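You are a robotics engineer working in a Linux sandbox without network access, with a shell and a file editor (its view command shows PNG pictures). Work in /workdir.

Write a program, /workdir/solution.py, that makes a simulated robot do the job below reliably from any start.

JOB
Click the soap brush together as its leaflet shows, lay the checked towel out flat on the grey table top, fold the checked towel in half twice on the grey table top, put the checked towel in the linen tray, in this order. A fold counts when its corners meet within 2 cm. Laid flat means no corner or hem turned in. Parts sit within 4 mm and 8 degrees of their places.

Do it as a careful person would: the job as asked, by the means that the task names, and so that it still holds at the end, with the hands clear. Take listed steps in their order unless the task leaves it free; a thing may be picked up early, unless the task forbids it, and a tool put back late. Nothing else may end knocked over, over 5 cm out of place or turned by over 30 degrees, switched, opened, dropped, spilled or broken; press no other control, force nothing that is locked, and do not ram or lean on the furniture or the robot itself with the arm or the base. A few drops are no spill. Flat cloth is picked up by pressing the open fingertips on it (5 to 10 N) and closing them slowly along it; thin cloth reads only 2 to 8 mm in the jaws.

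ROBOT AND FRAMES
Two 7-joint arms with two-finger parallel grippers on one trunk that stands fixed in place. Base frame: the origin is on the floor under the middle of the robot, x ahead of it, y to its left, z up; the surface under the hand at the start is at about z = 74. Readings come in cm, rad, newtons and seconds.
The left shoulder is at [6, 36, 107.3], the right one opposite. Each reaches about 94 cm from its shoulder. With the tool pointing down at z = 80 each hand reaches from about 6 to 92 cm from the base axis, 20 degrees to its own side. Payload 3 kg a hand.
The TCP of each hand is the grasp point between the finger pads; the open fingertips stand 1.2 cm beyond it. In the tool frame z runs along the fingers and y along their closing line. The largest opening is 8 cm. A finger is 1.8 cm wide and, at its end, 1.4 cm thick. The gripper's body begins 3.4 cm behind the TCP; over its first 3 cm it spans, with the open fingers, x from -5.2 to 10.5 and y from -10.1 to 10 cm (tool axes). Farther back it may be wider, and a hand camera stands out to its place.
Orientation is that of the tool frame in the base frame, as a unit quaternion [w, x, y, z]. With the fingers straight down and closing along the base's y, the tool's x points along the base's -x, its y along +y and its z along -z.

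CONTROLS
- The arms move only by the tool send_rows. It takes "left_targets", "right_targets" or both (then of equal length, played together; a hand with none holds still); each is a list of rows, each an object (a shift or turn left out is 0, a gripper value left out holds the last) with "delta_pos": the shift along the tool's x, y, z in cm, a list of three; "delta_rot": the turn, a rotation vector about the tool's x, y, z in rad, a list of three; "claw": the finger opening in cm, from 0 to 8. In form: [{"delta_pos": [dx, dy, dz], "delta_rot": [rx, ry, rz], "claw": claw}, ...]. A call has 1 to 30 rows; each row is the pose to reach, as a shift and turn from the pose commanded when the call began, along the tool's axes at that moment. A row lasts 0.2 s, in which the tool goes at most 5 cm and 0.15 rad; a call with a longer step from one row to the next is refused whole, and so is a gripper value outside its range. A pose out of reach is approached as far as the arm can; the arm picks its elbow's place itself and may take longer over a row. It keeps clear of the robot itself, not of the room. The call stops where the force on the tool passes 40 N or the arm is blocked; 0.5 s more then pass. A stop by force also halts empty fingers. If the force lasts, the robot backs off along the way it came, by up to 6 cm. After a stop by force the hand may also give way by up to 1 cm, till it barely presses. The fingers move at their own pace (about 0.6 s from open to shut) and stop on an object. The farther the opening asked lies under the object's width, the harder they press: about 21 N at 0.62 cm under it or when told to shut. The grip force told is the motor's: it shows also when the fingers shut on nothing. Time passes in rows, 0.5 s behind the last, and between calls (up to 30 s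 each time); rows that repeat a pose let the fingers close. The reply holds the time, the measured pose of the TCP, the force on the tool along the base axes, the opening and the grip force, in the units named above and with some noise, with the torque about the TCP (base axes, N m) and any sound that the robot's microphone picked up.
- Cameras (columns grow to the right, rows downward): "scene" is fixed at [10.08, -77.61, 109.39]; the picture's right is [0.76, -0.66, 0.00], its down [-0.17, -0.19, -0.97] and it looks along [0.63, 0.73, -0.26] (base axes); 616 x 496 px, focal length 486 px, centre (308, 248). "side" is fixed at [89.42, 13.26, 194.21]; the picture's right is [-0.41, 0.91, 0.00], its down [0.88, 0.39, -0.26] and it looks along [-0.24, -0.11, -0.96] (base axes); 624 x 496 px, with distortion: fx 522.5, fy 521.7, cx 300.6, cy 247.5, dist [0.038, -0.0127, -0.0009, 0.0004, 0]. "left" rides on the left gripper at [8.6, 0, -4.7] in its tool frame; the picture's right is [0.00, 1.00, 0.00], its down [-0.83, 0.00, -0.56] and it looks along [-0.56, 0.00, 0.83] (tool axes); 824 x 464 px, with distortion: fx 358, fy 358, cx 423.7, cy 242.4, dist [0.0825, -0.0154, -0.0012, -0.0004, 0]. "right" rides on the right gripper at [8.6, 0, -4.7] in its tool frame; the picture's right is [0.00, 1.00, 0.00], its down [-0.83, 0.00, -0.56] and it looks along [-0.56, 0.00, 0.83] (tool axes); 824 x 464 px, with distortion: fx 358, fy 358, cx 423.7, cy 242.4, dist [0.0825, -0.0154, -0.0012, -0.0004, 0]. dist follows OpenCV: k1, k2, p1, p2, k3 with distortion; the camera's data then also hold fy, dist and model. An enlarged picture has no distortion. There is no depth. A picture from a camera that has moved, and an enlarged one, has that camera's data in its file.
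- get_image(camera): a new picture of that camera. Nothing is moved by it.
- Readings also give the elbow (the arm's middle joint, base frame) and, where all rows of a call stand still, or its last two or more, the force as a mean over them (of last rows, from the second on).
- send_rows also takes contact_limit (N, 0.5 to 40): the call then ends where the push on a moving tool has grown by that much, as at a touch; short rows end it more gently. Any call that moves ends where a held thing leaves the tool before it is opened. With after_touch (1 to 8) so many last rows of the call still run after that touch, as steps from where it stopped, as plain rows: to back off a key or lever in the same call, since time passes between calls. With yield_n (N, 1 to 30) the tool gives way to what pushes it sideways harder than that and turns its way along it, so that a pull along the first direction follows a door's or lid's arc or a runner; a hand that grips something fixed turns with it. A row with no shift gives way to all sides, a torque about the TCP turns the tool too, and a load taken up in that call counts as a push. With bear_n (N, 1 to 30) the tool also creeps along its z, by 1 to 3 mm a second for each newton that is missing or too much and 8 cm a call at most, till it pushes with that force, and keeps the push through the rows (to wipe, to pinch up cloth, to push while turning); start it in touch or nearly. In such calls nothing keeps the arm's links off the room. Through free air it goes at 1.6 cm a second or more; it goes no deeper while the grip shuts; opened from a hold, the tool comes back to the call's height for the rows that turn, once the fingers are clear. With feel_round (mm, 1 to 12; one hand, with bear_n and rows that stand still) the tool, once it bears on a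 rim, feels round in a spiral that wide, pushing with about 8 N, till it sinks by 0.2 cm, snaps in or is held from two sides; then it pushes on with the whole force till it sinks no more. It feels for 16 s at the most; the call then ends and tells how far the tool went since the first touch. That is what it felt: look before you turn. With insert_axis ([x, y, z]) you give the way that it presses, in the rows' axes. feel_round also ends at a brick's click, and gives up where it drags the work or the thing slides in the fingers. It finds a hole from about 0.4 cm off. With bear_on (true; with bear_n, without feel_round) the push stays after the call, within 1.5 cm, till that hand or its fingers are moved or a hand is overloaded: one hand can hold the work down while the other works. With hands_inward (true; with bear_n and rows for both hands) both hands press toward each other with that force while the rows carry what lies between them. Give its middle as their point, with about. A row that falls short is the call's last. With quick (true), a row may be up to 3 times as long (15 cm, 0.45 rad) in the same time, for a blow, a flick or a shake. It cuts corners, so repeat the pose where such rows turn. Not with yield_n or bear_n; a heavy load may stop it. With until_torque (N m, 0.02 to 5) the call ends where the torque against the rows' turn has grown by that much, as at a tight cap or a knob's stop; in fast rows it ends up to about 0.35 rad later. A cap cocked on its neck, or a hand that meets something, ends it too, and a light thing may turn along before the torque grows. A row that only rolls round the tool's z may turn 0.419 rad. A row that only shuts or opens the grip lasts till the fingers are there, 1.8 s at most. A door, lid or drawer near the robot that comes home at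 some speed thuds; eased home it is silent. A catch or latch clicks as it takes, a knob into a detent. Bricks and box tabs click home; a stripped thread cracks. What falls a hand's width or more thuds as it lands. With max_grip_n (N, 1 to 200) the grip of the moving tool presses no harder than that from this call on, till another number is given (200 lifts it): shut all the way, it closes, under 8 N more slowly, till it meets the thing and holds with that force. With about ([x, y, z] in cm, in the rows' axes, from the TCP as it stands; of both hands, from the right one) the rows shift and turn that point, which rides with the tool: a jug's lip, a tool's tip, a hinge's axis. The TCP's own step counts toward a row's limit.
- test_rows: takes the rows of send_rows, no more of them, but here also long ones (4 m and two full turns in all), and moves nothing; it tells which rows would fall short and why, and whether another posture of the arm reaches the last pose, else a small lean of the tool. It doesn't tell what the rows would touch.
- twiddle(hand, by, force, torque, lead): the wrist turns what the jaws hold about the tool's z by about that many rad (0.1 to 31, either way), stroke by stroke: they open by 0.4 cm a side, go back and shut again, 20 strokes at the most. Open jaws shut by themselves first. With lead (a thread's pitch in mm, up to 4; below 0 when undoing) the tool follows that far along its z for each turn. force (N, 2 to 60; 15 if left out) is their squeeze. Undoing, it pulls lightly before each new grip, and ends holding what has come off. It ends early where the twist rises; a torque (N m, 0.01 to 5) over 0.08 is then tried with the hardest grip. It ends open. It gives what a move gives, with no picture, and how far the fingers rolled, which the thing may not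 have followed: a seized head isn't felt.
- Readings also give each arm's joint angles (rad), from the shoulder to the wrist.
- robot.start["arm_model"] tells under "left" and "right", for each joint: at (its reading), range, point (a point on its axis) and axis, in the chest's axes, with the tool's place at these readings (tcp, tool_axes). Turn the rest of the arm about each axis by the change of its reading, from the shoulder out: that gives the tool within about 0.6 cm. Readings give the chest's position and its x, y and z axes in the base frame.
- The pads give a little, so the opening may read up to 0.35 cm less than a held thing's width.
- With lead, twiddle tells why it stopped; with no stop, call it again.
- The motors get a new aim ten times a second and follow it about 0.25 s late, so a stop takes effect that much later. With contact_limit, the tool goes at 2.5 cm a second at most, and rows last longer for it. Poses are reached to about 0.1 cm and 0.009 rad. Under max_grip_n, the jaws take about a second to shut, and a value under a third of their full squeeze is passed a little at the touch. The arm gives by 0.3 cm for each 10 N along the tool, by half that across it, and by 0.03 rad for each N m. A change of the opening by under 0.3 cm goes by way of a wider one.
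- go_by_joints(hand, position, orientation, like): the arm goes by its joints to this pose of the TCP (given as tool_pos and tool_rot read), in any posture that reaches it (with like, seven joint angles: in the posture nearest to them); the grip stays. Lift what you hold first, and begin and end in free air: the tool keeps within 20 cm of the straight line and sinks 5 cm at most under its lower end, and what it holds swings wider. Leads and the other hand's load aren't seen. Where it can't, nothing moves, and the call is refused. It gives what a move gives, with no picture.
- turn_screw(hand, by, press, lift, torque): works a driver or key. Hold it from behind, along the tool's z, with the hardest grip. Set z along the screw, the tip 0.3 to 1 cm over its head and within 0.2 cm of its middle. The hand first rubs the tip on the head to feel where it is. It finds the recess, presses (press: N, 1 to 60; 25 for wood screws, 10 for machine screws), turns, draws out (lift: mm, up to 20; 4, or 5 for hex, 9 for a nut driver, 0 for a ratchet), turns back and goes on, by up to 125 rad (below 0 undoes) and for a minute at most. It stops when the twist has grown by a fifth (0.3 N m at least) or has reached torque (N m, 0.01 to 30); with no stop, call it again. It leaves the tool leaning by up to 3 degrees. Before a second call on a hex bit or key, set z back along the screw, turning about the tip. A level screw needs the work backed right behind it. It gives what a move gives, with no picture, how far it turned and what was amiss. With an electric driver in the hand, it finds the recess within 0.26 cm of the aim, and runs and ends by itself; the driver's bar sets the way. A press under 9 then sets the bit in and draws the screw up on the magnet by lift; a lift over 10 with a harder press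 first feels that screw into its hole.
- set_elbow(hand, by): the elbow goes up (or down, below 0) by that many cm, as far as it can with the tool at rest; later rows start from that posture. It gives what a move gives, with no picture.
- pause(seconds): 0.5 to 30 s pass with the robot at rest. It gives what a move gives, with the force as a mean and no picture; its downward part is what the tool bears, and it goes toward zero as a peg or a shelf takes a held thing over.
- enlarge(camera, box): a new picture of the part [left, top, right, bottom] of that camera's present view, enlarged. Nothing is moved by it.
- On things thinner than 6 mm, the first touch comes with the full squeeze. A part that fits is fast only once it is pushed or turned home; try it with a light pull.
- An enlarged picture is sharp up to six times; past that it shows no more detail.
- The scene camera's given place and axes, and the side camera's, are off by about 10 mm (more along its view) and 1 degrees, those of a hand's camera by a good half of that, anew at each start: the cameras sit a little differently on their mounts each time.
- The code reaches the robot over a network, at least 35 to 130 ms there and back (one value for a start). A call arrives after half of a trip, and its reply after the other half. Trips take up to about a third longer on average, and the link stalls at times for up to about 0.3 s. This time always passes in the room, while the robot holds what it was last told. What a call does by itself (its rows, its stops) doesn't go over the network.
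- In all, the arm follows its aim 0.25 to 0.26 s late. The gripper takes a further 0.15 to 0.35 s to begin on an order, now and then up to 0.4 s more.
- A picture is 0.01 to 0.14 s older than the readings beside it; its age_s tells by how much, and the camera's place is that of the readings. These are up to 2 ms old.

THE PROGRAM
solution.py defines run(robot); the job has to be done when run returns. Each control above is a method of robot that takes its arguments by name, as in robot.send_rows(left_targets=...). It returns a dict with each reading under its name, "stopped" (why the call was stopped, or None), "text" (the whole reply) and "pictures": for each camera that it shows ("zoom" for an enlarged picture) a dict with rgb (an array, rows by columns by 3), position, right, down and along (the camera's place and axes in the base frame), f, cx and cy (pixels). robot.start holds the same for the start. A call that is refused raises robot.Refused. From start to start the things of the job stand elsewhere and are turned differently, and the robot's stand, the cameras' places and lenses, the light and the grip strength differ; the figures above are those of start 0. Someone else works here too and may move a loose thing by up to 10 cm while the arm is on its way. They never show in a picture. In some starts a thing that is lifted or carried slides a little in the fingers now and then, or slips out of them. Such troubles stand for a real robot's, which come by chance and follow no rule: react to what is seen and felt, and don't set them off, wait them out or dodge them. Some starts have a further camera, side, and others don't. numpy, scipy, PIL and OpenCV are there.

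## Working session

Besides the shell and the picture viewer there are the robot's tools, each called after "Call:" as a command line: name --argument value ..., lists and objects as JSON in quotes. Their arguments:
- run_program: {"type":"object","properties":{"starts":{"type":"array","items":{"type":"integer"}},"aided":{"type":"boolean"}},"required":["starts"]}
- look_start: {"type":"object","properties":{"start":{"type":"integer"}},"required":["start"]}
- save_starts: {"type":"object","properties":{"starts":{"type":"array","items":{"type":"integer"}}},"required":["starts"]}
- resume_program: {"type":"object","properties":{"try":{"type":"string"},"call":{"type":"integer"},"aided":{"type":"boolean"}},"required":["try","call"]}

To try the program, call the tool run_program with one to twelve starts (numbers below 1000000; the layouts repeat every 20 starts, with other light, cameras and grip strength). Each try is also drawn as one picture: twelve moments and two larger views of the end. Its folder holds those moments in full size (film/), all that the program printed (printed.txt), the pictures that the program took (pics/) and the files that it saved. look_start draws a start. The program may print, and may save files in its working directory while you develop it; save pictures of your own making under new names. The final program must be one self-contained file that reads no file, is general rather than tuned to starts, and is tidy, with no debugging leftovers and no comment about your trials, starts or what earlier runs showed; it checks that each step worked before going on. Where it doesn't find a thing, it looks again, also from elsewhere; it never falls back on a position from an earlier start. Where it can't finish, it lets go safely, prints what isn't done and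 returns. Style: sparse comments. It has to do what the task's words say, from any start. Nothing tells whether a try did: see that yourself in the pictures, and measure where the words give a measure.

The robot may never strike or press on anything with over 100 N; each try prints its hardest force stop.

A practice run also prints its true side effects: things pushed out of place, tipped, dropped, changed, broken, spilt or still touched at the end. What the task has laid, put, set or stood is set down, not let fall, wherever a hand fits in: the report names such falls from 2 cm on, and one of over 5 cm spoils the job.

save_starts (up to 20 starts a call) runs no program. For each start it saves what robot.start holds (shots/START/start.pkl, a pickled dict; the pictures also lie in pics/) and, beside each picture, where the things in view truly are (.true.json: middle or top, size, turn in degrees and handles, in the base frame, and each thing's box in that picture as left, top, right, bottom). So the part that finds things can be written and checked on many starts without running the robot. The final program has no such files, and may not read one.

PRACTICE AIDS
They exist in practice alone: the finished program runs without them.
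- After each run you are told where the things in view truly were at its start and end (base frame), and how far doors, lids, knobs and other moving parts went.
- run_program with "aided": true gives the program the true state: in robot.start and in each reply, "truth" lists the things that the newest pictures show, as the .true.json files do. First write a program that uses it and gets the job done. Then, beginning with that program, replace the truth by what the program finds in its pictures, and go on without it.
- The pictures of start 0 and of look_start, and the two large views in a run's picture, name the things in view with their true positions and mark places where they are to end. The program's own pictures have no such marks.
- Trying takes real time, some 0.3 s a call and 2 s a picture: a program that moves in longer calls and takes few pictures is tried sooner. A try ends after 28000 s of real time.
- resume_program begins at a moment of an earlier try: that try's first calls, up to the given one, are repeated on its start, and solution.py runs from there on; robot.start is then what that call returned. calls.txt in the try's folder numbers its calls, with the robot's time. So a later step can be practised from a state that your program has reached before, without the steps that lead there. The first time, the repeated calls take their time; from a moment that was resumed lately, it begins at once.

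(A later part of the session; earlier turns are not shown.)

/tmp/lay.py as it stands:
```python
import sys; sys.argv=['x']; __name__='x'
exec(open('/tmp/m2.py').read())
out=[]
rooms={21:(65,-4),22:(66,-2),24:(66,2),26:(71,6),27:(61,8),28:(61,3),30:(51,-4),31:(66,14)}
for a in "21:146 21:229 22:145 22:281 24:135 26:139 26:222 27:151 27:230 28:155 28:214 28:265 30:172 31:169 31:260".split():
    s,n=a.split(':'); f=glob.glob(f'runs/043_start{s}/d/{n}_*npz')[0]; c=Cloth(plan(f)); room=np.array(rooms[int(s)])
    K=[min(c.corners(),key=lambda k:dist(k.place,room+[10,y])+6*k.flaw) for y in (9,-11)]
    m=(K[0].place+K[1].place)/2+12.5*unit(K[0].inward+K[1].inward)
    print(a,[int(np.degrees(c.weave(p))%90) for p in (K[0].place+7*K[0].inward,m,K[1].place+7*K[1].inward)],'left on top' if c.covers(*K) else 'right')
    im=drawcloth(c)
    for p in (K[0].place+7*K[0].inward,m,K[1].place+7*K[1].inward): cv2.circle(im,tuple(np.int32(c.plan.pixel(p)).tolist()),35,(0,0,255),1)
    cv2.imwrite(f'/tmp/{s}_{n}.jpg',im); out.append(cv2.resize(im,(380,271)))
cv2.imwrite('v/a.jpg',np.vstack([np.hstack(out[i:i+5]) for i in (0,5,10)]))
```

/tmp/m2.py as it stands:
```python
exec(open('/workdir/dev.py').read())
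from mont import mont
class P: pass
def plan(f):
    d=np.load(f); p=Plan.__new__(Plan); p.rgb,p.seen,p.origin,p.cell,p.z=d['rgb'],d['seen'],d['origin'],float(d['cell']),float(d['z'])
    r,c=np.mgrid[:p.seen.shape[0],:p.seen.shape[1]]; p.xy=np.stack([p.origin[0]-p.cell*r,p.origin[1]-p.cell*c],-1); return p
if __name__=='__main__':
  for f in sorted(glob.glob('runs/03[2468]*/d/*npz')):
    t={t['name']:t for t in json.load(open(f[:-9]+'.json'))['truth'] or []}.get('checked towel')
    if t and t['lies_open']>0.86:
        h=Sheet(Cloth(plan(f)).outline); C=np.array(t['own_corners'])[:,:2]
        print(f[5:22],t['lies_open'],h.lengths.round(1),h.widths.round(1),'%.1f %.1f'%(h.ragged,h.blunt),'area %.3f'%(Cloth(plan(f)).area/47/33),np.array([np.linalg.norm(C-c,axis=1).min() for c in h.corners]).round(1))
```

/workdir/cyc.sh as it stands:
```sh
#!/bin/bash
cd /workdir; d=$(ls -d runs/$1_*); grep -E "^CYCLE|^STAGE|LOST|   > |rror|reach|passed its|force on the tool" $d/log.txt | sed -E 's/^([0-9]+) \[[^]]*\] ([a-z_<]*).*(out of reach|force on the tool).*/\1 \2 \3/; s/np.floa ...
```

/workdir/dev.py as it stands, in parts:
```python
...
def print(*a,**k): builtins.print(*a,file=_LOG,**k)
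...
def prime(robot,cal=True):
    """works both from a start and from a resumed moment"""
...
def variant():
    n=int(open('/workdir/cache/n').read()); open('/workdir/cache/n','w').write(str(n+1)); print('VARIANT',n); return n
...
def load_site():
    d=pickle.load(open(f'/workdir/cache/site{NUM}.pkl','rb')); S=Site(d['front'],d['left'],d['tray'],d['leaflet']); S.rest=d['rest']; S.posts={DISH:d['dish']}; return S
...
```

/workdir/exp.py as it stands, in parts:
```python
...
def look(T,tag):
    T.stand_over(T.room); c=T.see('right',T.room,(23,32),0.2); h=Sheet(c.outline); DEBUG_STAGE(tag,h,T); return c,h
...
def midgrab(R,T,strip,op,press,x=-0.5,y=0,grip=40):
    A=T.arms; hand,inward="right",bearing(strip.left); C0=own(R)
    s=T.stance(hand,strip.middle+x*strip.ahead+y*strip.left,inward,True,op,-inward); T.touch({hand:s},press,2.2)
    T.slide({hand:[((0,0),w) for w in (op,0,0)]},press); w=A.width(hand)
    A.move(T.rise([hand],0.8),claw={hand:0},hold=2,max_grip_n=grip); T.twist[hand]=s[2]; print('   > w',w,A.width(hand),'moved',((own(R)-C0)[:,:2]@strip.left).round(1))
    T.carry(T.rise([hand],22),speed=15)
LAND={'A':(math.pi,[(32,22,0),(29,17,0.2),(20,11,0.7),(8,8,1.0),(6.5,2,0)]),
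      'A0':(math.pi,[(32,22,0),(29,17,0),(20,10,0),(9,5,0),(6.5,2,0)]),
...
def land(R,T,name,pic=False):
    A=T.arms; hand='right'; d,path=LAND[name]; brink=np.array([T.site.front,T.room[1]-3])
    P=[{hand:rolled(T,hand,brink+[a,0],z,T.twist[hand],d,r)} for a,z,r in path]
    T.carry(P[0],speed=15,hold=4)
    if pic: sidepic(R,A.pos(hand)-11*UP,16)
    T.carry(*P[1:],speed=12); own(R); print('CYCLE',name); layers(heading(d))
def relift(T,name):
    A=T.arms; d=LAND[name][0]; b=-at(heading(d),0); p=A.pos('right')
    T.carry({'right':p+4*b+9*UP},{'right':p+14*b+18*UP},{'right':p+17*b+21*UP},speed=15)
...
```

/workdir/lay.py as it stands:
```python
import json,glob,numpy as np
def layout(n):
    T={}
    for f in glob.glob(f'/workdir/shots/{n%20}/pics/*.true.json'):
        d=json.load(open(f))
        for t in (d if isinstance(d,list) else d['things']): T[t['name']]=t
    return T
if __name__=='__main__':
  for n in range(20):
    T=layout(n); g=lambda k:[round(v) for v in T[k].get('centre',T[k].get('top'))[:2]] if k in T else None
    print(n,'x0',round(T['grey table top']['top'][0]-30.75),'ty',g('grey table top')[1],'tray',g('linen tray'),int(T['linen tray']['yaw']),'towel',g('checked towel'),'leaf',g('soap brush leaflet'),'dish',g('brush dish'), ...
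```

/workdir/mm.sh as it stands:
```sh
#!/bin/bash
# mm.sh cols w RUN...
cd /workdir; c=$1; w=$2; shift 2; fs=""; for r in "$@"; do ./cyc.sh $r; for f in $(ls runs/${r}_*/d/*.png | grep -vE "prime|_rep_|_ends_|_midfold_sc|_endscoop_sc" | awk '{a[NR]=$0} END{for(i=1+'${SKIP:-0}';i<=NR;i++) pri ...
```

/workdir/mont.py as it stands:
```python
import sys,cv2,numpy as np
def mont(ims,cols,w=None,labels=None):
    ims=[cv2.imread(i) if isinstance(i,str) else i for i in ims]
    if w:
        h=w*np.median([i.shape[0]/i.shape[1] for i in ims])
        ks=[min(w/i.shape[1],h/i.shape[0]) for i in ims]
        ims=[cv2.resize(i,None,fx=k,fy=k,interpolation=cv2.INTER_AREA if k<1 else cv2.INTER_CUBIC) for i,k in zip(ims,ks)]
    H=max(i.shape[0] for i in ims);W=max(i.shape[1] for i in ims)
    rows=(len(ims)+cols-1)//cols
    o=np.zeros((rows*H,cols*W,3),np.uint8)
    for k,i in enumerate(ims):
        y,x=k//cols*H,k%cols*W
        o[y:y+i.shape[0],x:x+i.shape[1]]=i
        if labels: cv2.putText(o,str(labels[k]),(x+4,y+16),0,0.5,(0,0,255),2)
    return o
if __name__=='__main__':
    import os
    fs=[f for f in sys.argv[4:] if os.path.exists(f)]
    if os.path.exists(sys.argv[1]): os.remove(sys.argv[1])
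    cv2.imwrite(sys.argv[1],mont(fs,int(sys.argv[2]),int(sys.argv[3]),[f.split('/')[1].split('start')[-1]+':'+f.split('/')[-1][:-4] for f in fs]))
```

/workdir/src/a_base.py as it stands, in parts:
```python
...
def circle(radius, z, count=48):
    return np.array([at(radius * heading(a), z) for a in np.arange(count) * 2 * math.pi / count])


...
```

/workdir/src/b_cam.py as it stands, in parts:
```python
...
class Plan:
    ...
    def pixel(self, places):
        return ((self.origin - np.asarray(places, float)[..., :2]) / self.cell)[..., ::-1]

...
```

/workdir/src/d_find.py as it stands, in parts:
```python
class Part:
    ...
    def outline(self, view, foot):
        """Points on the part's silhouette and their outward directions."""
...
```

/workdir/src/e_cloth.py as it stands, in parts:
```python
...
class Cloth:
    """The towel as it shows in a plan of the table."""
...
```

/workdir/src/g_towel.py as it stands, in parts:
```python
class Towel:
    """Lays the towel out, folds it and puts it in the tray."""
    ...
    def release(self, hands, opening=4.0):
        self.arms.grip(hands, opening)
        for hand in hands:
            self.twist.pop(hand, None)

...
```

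View /workdir/v/a.jpg

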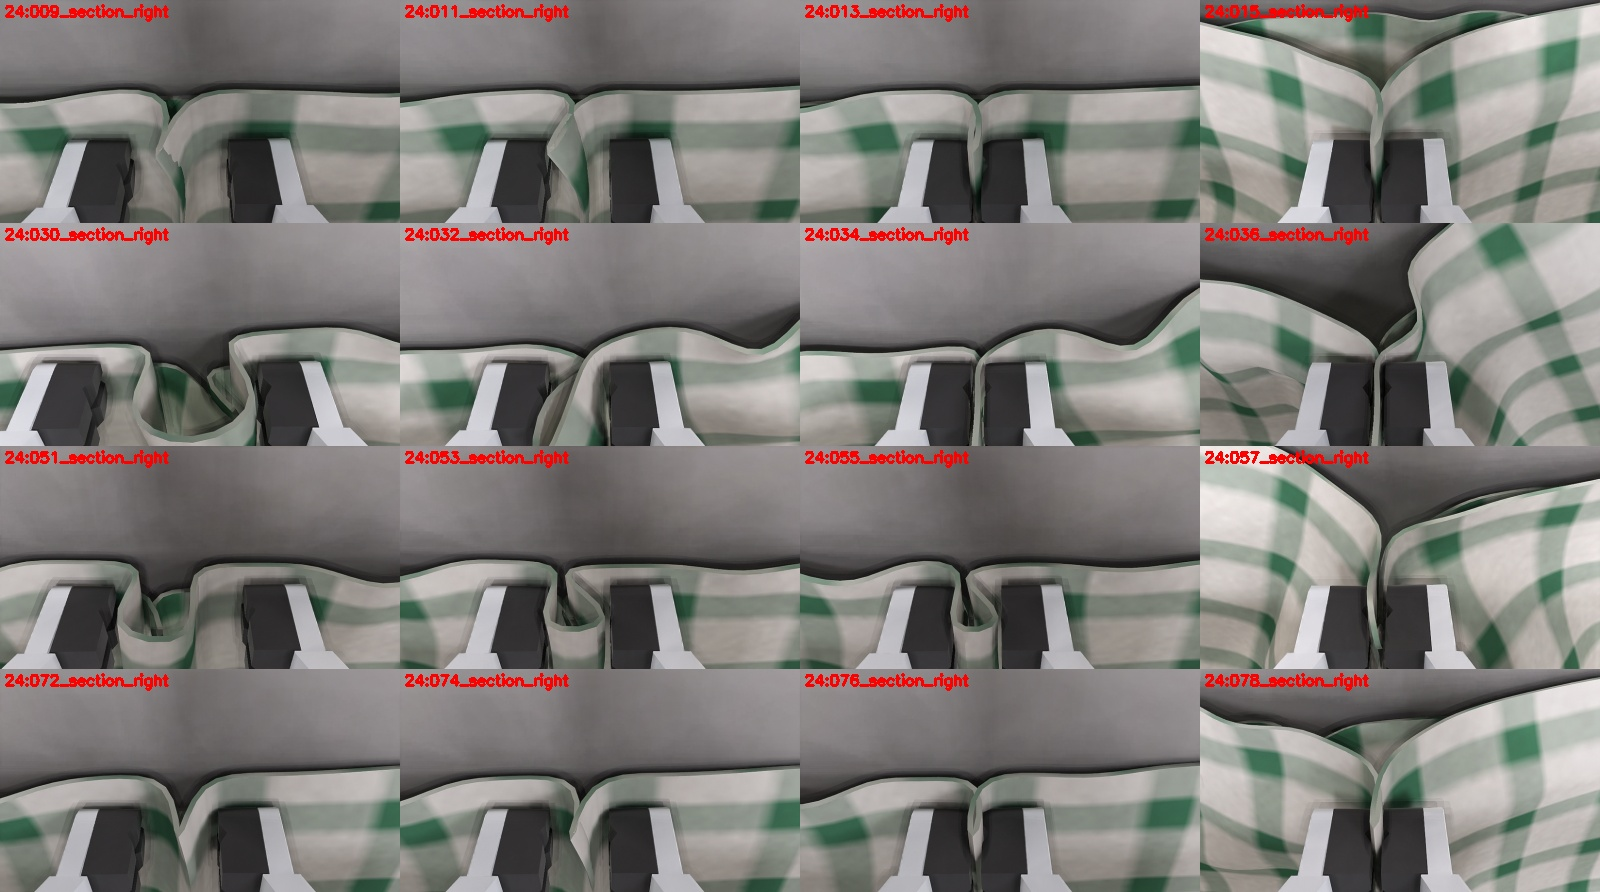

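```bash
cd /workdir && sed -i "s/(32,22,0),(29,17/(32,24,0),(30,18/g" exp.py && cat > solution.py <<'EOF'
exec(open('/workdir/dev.py').read()); exec(open('/workdir/exp.py').read())
@guarded
def run(robot):
    v=variant(); R,A,E=prime(robot); T=Towel(A,E,load_site())
    c,h=look(T,'a'); print('CYCLE',v)
    midgrab(R,T,h,6.3,8,x=[-0.5,-1.5][v])
    names=[['A','A0','B','C','A','B'],['B','C','A','A0','B','A']][v]
    for i,n in enumerate(names):
        land(R,T,n,i in(0,2))
        if i<5: relift(T,n)
    T.release(['right'],5); look(T,'b')
EOF
echo 0 > cache/n
```

```text
(no output)
```

Call:
resume_program --try "043_start24" --call 193 --aided true

```text
start 24: the program ran to its end; ended at 431 s after 46 calls; force stops 0; side effects: none; picture: runs/082_start24/film.png
truly, at the start (base frame, cm): brush dish middle [63.4, 21.5, 75.0], turned 88.0 degrees; bristle head middle [53.5, 21.7, 76.1], turned -37.0 degrees; brush seal middle [78.5, 33.4, 74.9], turned -71.0 degrees; soap chamber middle [78.4, 17.1, 76.2], turned 43.0 degrees; push top middle [54.0, 32.2, 74.9], turned -134.0 degrees; checked towel middle [63.7, -10.8, 75.8], its own corners [[57.9, 0.2, 74.1], [67.0, -5.0, 74.1], [70.3, -6.8, 74.5], [52.8, -26.2, 74.3]], 25% lying open; grey table top top [77.7, -4.8, 74.0], turned -90.0 degrees; linen tray top [78.8, -36.9, 74.6], turned -101.0 degrees; ring rest middle [78.5, 33.4, 74.3], turned -71.0 degrees; linen tray middle [78.8, -36.9, 75.4], turned -101.0 degrees
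truly, at the end (base frame, cm): brush dish middle [65.4, 38.4, 75.0], turned 91.0 degrees; bristle head middle [65.3, 38.3, 76.9], turned -31.0 degrees; brush seal middle [65.4, 38.3, 77.9], turned -77.0 degrees; soap chamber middle [65.3, 38.3, 80.4], turned 38.0 degrees; push top middle [65.3, 38.3, 82.9], turned -128.0 degrees; checked towel middle [63.2, -0.2, 74.4], its own corners [[51.8, 7.2, 74.1], [51.7, 6.4, 74.2], [51.2, 7.9, 74.5], [51.4, 8.0, 74.6]], 27% lying open; grey table top top [77.7, -4.8, 74.0], turned -90.0 degrees; linen tray top [78.8, -36.9, 74.6], turned -101.0 degrees
```

Call:
resume_program --try "043_start24" --call 193 --aided true

```text
start 24: the program ran to its end; ended at 432 s after 46 calls; force stops 0; side effects: none; picture: runs/083_start24/film.png
truly, at the start (base frame, cm): brush dish middle [63.4, 21.5, 75.0], turned 88.0 degrees; bristle head middle [53.5, 21.7, 76.1], turned -37.0 degrees; brush seal middle [78.5, 33.4, 74.9], turned -71.0 degrees; soap chamber middle [78.4, 17.1, 76.2], turned 43.0 degrees; push top middle [54.0, 32.2, 74.9], turned -134.0 degrees; checked towel middle [63.7, -10.8, 75.8], its own corners [[57.9, 0.2, 74.1], [67.0, -5.0, 74.1], [70.3, -6.8, 74.5], [52.8, -26.2, 74.3]], 25% lying open; grey table top top [77.7, -4.8, 74.0], turned -90.0 degrees; linen tray top [78.8, -36.9, 74.6], turned -101.0 degrees; ring rest middle [78.5, 33.4, 74.3], turned -71.0 degrees; linen tray middle [78.8, -36.9, 75.4], turned -101.0 degrees
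truly, at the end (base frame, cm): brush dish middle [65.4, 38.4, 75.0], turned 91.0 degrees; bristle head middle [65.3, 38.3, 76.9], turned -31.0 degrees; brush seal middle [65.4, 38.3, 77.9], turned -77.0 degrees; soap chamber middle [65.3, 38.3, 80.4], turned 38.0 degrees; push top middle [65.3, 38.3, 82.9], turned -128.0 degrees; checked towel middle [61.5, -0.5, 74.8], its own corners [[72.9, 7.8, 74.4], [73.2, 6.8, 74.1], [71.9, 8.6, 74.1], [67.7, 8.8, 74.2]], 25% lying open; grey table top top [77.7, -4.8, 74.0], turned -90.0 degrees; linen tray top [78.8, -36.9, 74.6], turned -101.0 degrees
```

```bash
cd /workdir && SKIP=1 ./mm.sh 3 500 082 083 | sed 's/STAGE a.*//'
```

```text
C 0;w 0.44 0.37 moved [-2.7 -2.7 3. 3. ];
C A;along [-1. -0.3 0.3 0.9] across [ 0.1 0.6 0.1 -0.8] z [0.3 0.3 0.1 0.2] max 2.1;
C A0;along [-0.8 -0.3 0.3 1. ] across [ 0.3 0.7 -0. -0.9] z [0.4 0.3 0.1 0.2] max 2.2;
C B;along [ 0.2 0.2 -0.2 -0.2] across [ 0.1 -0.8 0.2 0.6] z [0.1 0.3 0.6 0.8] max 1.6;
C C;along [ 0.1 -0.1 -0.2 0.1] across [ 0.3 -0.3 -0.1 0.2] z [0.1 0.3 0.9 1. ] max 0.9;
C A;along [-1.4 -0.3 0.2 1.6] across [ 0.3 0.4 0.1 -0.9] z [0.6 0.3 0.1 0.3] max 3.2;
C B;along [ 0.3 0.2 -0.3 -0.1] across [-0.2 -1. 0.5 0.6] z [0.1 0.2 0.5 0.6] max 1.7;STAGE b @044 mid[-2. -3.] L[24.2 24.3] W[16.8 17.3] r0.4 b0.7 a0.267 open 0.27 SPREAD 1.7 [ 0.3 0.2 -0.3 -0.1];

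C 1;w 0.4 0.34 moved [-2.9 -2.8 3.2 3.3];
C B;along [ 0. -0.1 -0.1 0.1] across [-0.5 -1.2 0.9 0.9] z [0.1 0.2 0.5 0.6] max 2.1;
C C;along [-0.3 -0.4 0.3 0.3] across [-0.4 -0.8 1. 0.4] z [0.1 0.2 0.7 0.8] max 2.0;
C A;along [-1.1 -0.5 0.7 1.1] across [ 0.2 0.4 -1.1 0.7] z [0.1 0.2 0.1 0.1] max 2.3;
C A0;along [-2.1 -1.5 0.5 3.1] across [ 0.3 0.7 -1.7 0.6] z [0.3 0.1 0.1 0.1] max 5.2;
C B;along [ 0.1 -0.3 0. 0.2] across [-0.2 -1.2 1.4 0.1] z [0.1 0.2 0.8 0.6] max 2.7;
C A;along [-1.5 -1.8 -0.5 3.7] across [ 0.2 1.2 -0.6 -0.8] z [0.4 0.1 0.1 0.2] max 5.9;STAGE b @044 mid[-4. -4.] L[22.9 23.7] W[17.9 16.6] r0.8 b0.9 a0.258 open 0.25 SPREAD 5.9 [ 1.5 1.7 0.5 -3.7];
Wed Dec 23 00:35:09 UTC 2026
```

View /workdir/v/a.jpg

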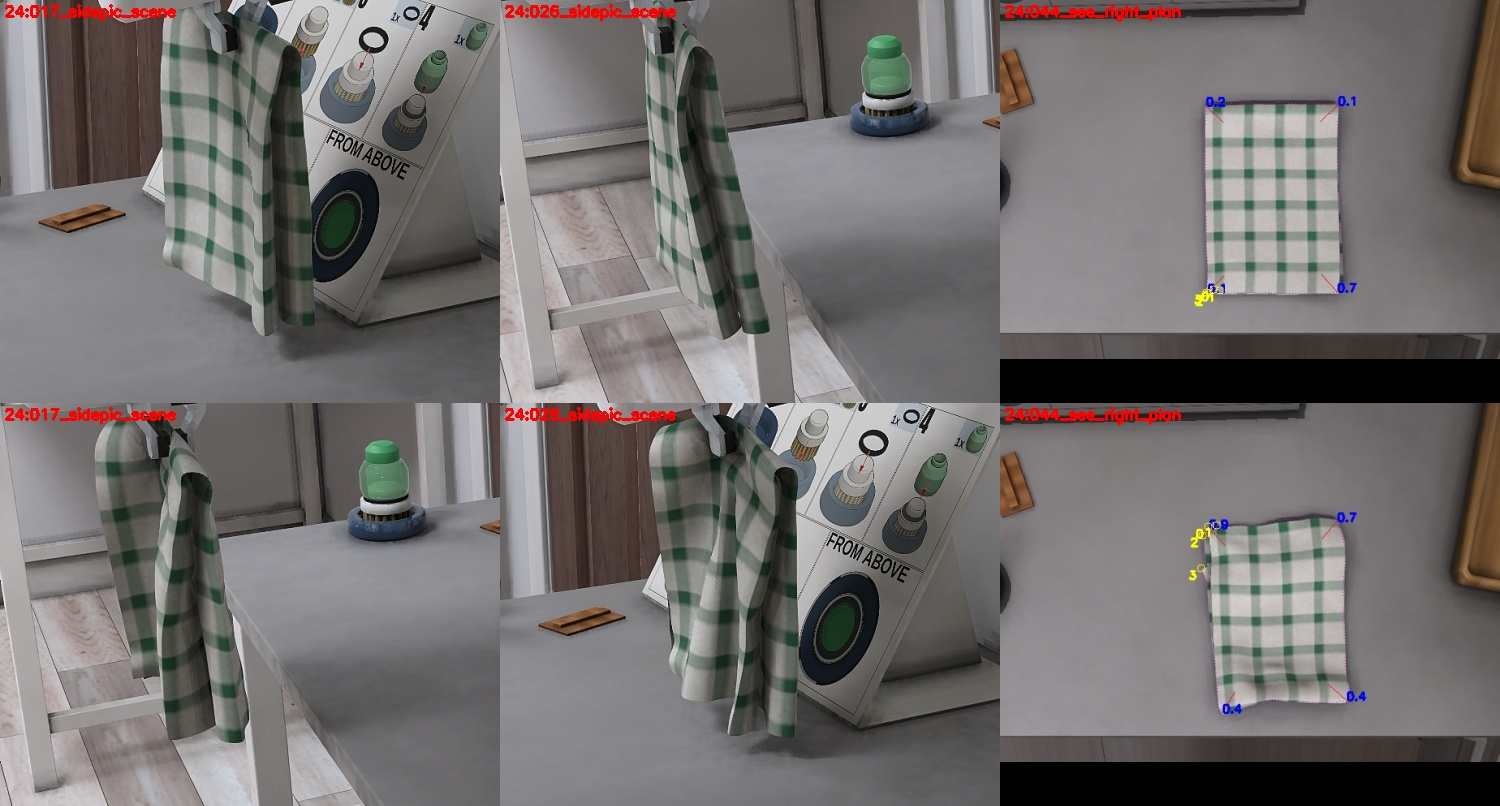

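```bash
cd /workdir && cat > /tmp/a.py <<'EOF'
exec(open('/workdir/dev.py').read())
import lay
for n in range(20):
    T=lay.layout(n); tb=T['grey table top']['top']; t=T['linen tray']; c=t.get('top',t.get('centre'))
    f=tb[0]-30.75; print(n,'front %.0f'%f,'tray',c[:2],'ang',t['yaw']+90,'gap %.1f'%(c[0]-15.25-f),'right edge %.0f'%(tb[1]-48))
m=pickle.load(open('shots/0/start.pkl','rb'))['arm_model']['right']; print(m)
EOF
python3 /tmp/a.py
```

```text
0 front 42 tray [72.1, -29.3] ang -2.0 gap 14.9 right edge -43
1 front 47 tray [71.9, -42.3] ang -9.0 gap 9.6 right edge -58
2 front 47 tray [72.2, -39.8] ang 7.0 gap 9.9 right edge -58
3 front 42 tray [66.1, -27.4] ang 1.0 gap 8.9 right edge -43
4 front 47 tray [78.8, -36.9] ang -11.0 gap 16.5 right edge -53
5 front 37 tray [59.5, -42.8] ang 5.0 gap 7.2 right edge -58
6 front 52 tray [83.0, -31.9] ang -3.0 gap 15.8 right edge -48
7 front 42 tray [62.2, -29.9] ang 5.0 gap 5.0 right edge -48
8 front 42 tray [64.3, -34.9] ang 8.0 gap 7.0 right edge -53
9 front 42 tray [71.8, -31.1] ang 7.0 gap 14.6 right edge -48
10 front 32 tray [53.2, -42.1] ang 3.0 gap 6.0 right edge -58
11 front 47 tray [72.5, -24.0] ang -3.0 gap 10.3 right edge -43
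12 front 32 tray [51.4, -40.0] ang 8.0 gap 4.1 right edge -58
13 front 42 tray [72.3, -42.4] ang -3.0 gap 15.0 right edge -58
14 front 37 tray [63.1, -42.5] ang 10.0 gap 10.8 right edge -58
15 front 42 tray [73.7, -39.0] ang 3.0 gap 16.4 right edge -53
16 front 47 tray [69.7, -29.5] ang -5.0 gap 7.5 right edge -43
17 front 47 tray [67.7, -40.3] ang -1.0 gap 5.4 right edge -53
18 front 42 tray [73.7, -50.2] ang 3.0 gap 16.4 right edge -63
19 front 52 tray [73.9, -39.5] ang -4.0 gap 6.6 right edge -53
{'at': [0.53442, -0.03962, 0.09687, 2.1951, 0.00454, 0.98611, 0.62867], 'range': [[-2.86234, 2.86234], [-1.72788, 1.72788], [-2.86234, 2.86234], [0.10472, 3.03687], [-2.86234, 2.86234], [-0.57596, 3.12414], [-3.64774, 2.07694]], 'point': [[6.0, -36.0, 0.0], [6.0, -36.0, 0.0], [4.92, -36.64, 31.58], [11.57, -31.77, 31.9], [41.13, -10.23, 17.58], [41.13, -10.23, 17.58], [48.25, -5.06, 6.88]], 'axis': [[0.0, 0.0, 1.0], [-0.5093, 0.8606, 0.0], [-0.0342, -0.0202, 0.9992], [-0.5901, 0.8073, -0.0038], [0.6744, 0.4904, -0.552], [-0.5881, 0.8088, 0.0], [0.0, -0.0001, -1.0]], 'slides': [False, False, False, False, False, False, False], 'tcp': [48.25, -5.06, -3.12], 'tool_axes': [[-1.0, 0.0, 0.0], [0.0, 1.0, -0.0001], [0.0, -0.0001, -1.0]]}
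```

```bash
cd /workdir && cat > /tmp/a.py <<'EOF'
import sys; sys.argv=['x']; exec(open('/tmp/m2.py').read().split("if __name__")[0])
ims=[]
for s,k in((42,192),(47,172),(50,233),(41,184)):
    p=plan(glob.glob(f'runs/063_start{s}/d/{k}*npz')[0]); c=Cloth(p); im=p.rgb[:,:,::-1].copy(); im[~p.seen]//=2
    for q in p.pixel(c.outline[::3]): cv2.circle(im,tuple(np.int32(q).tolist()),0,(255,0,255),-1)
    ims.append(im)
cv2.imwrite('v/a.jpg',mont(ims,2,800))
EOF
python3 /tmp/a.py
```

```text
(no output)
```

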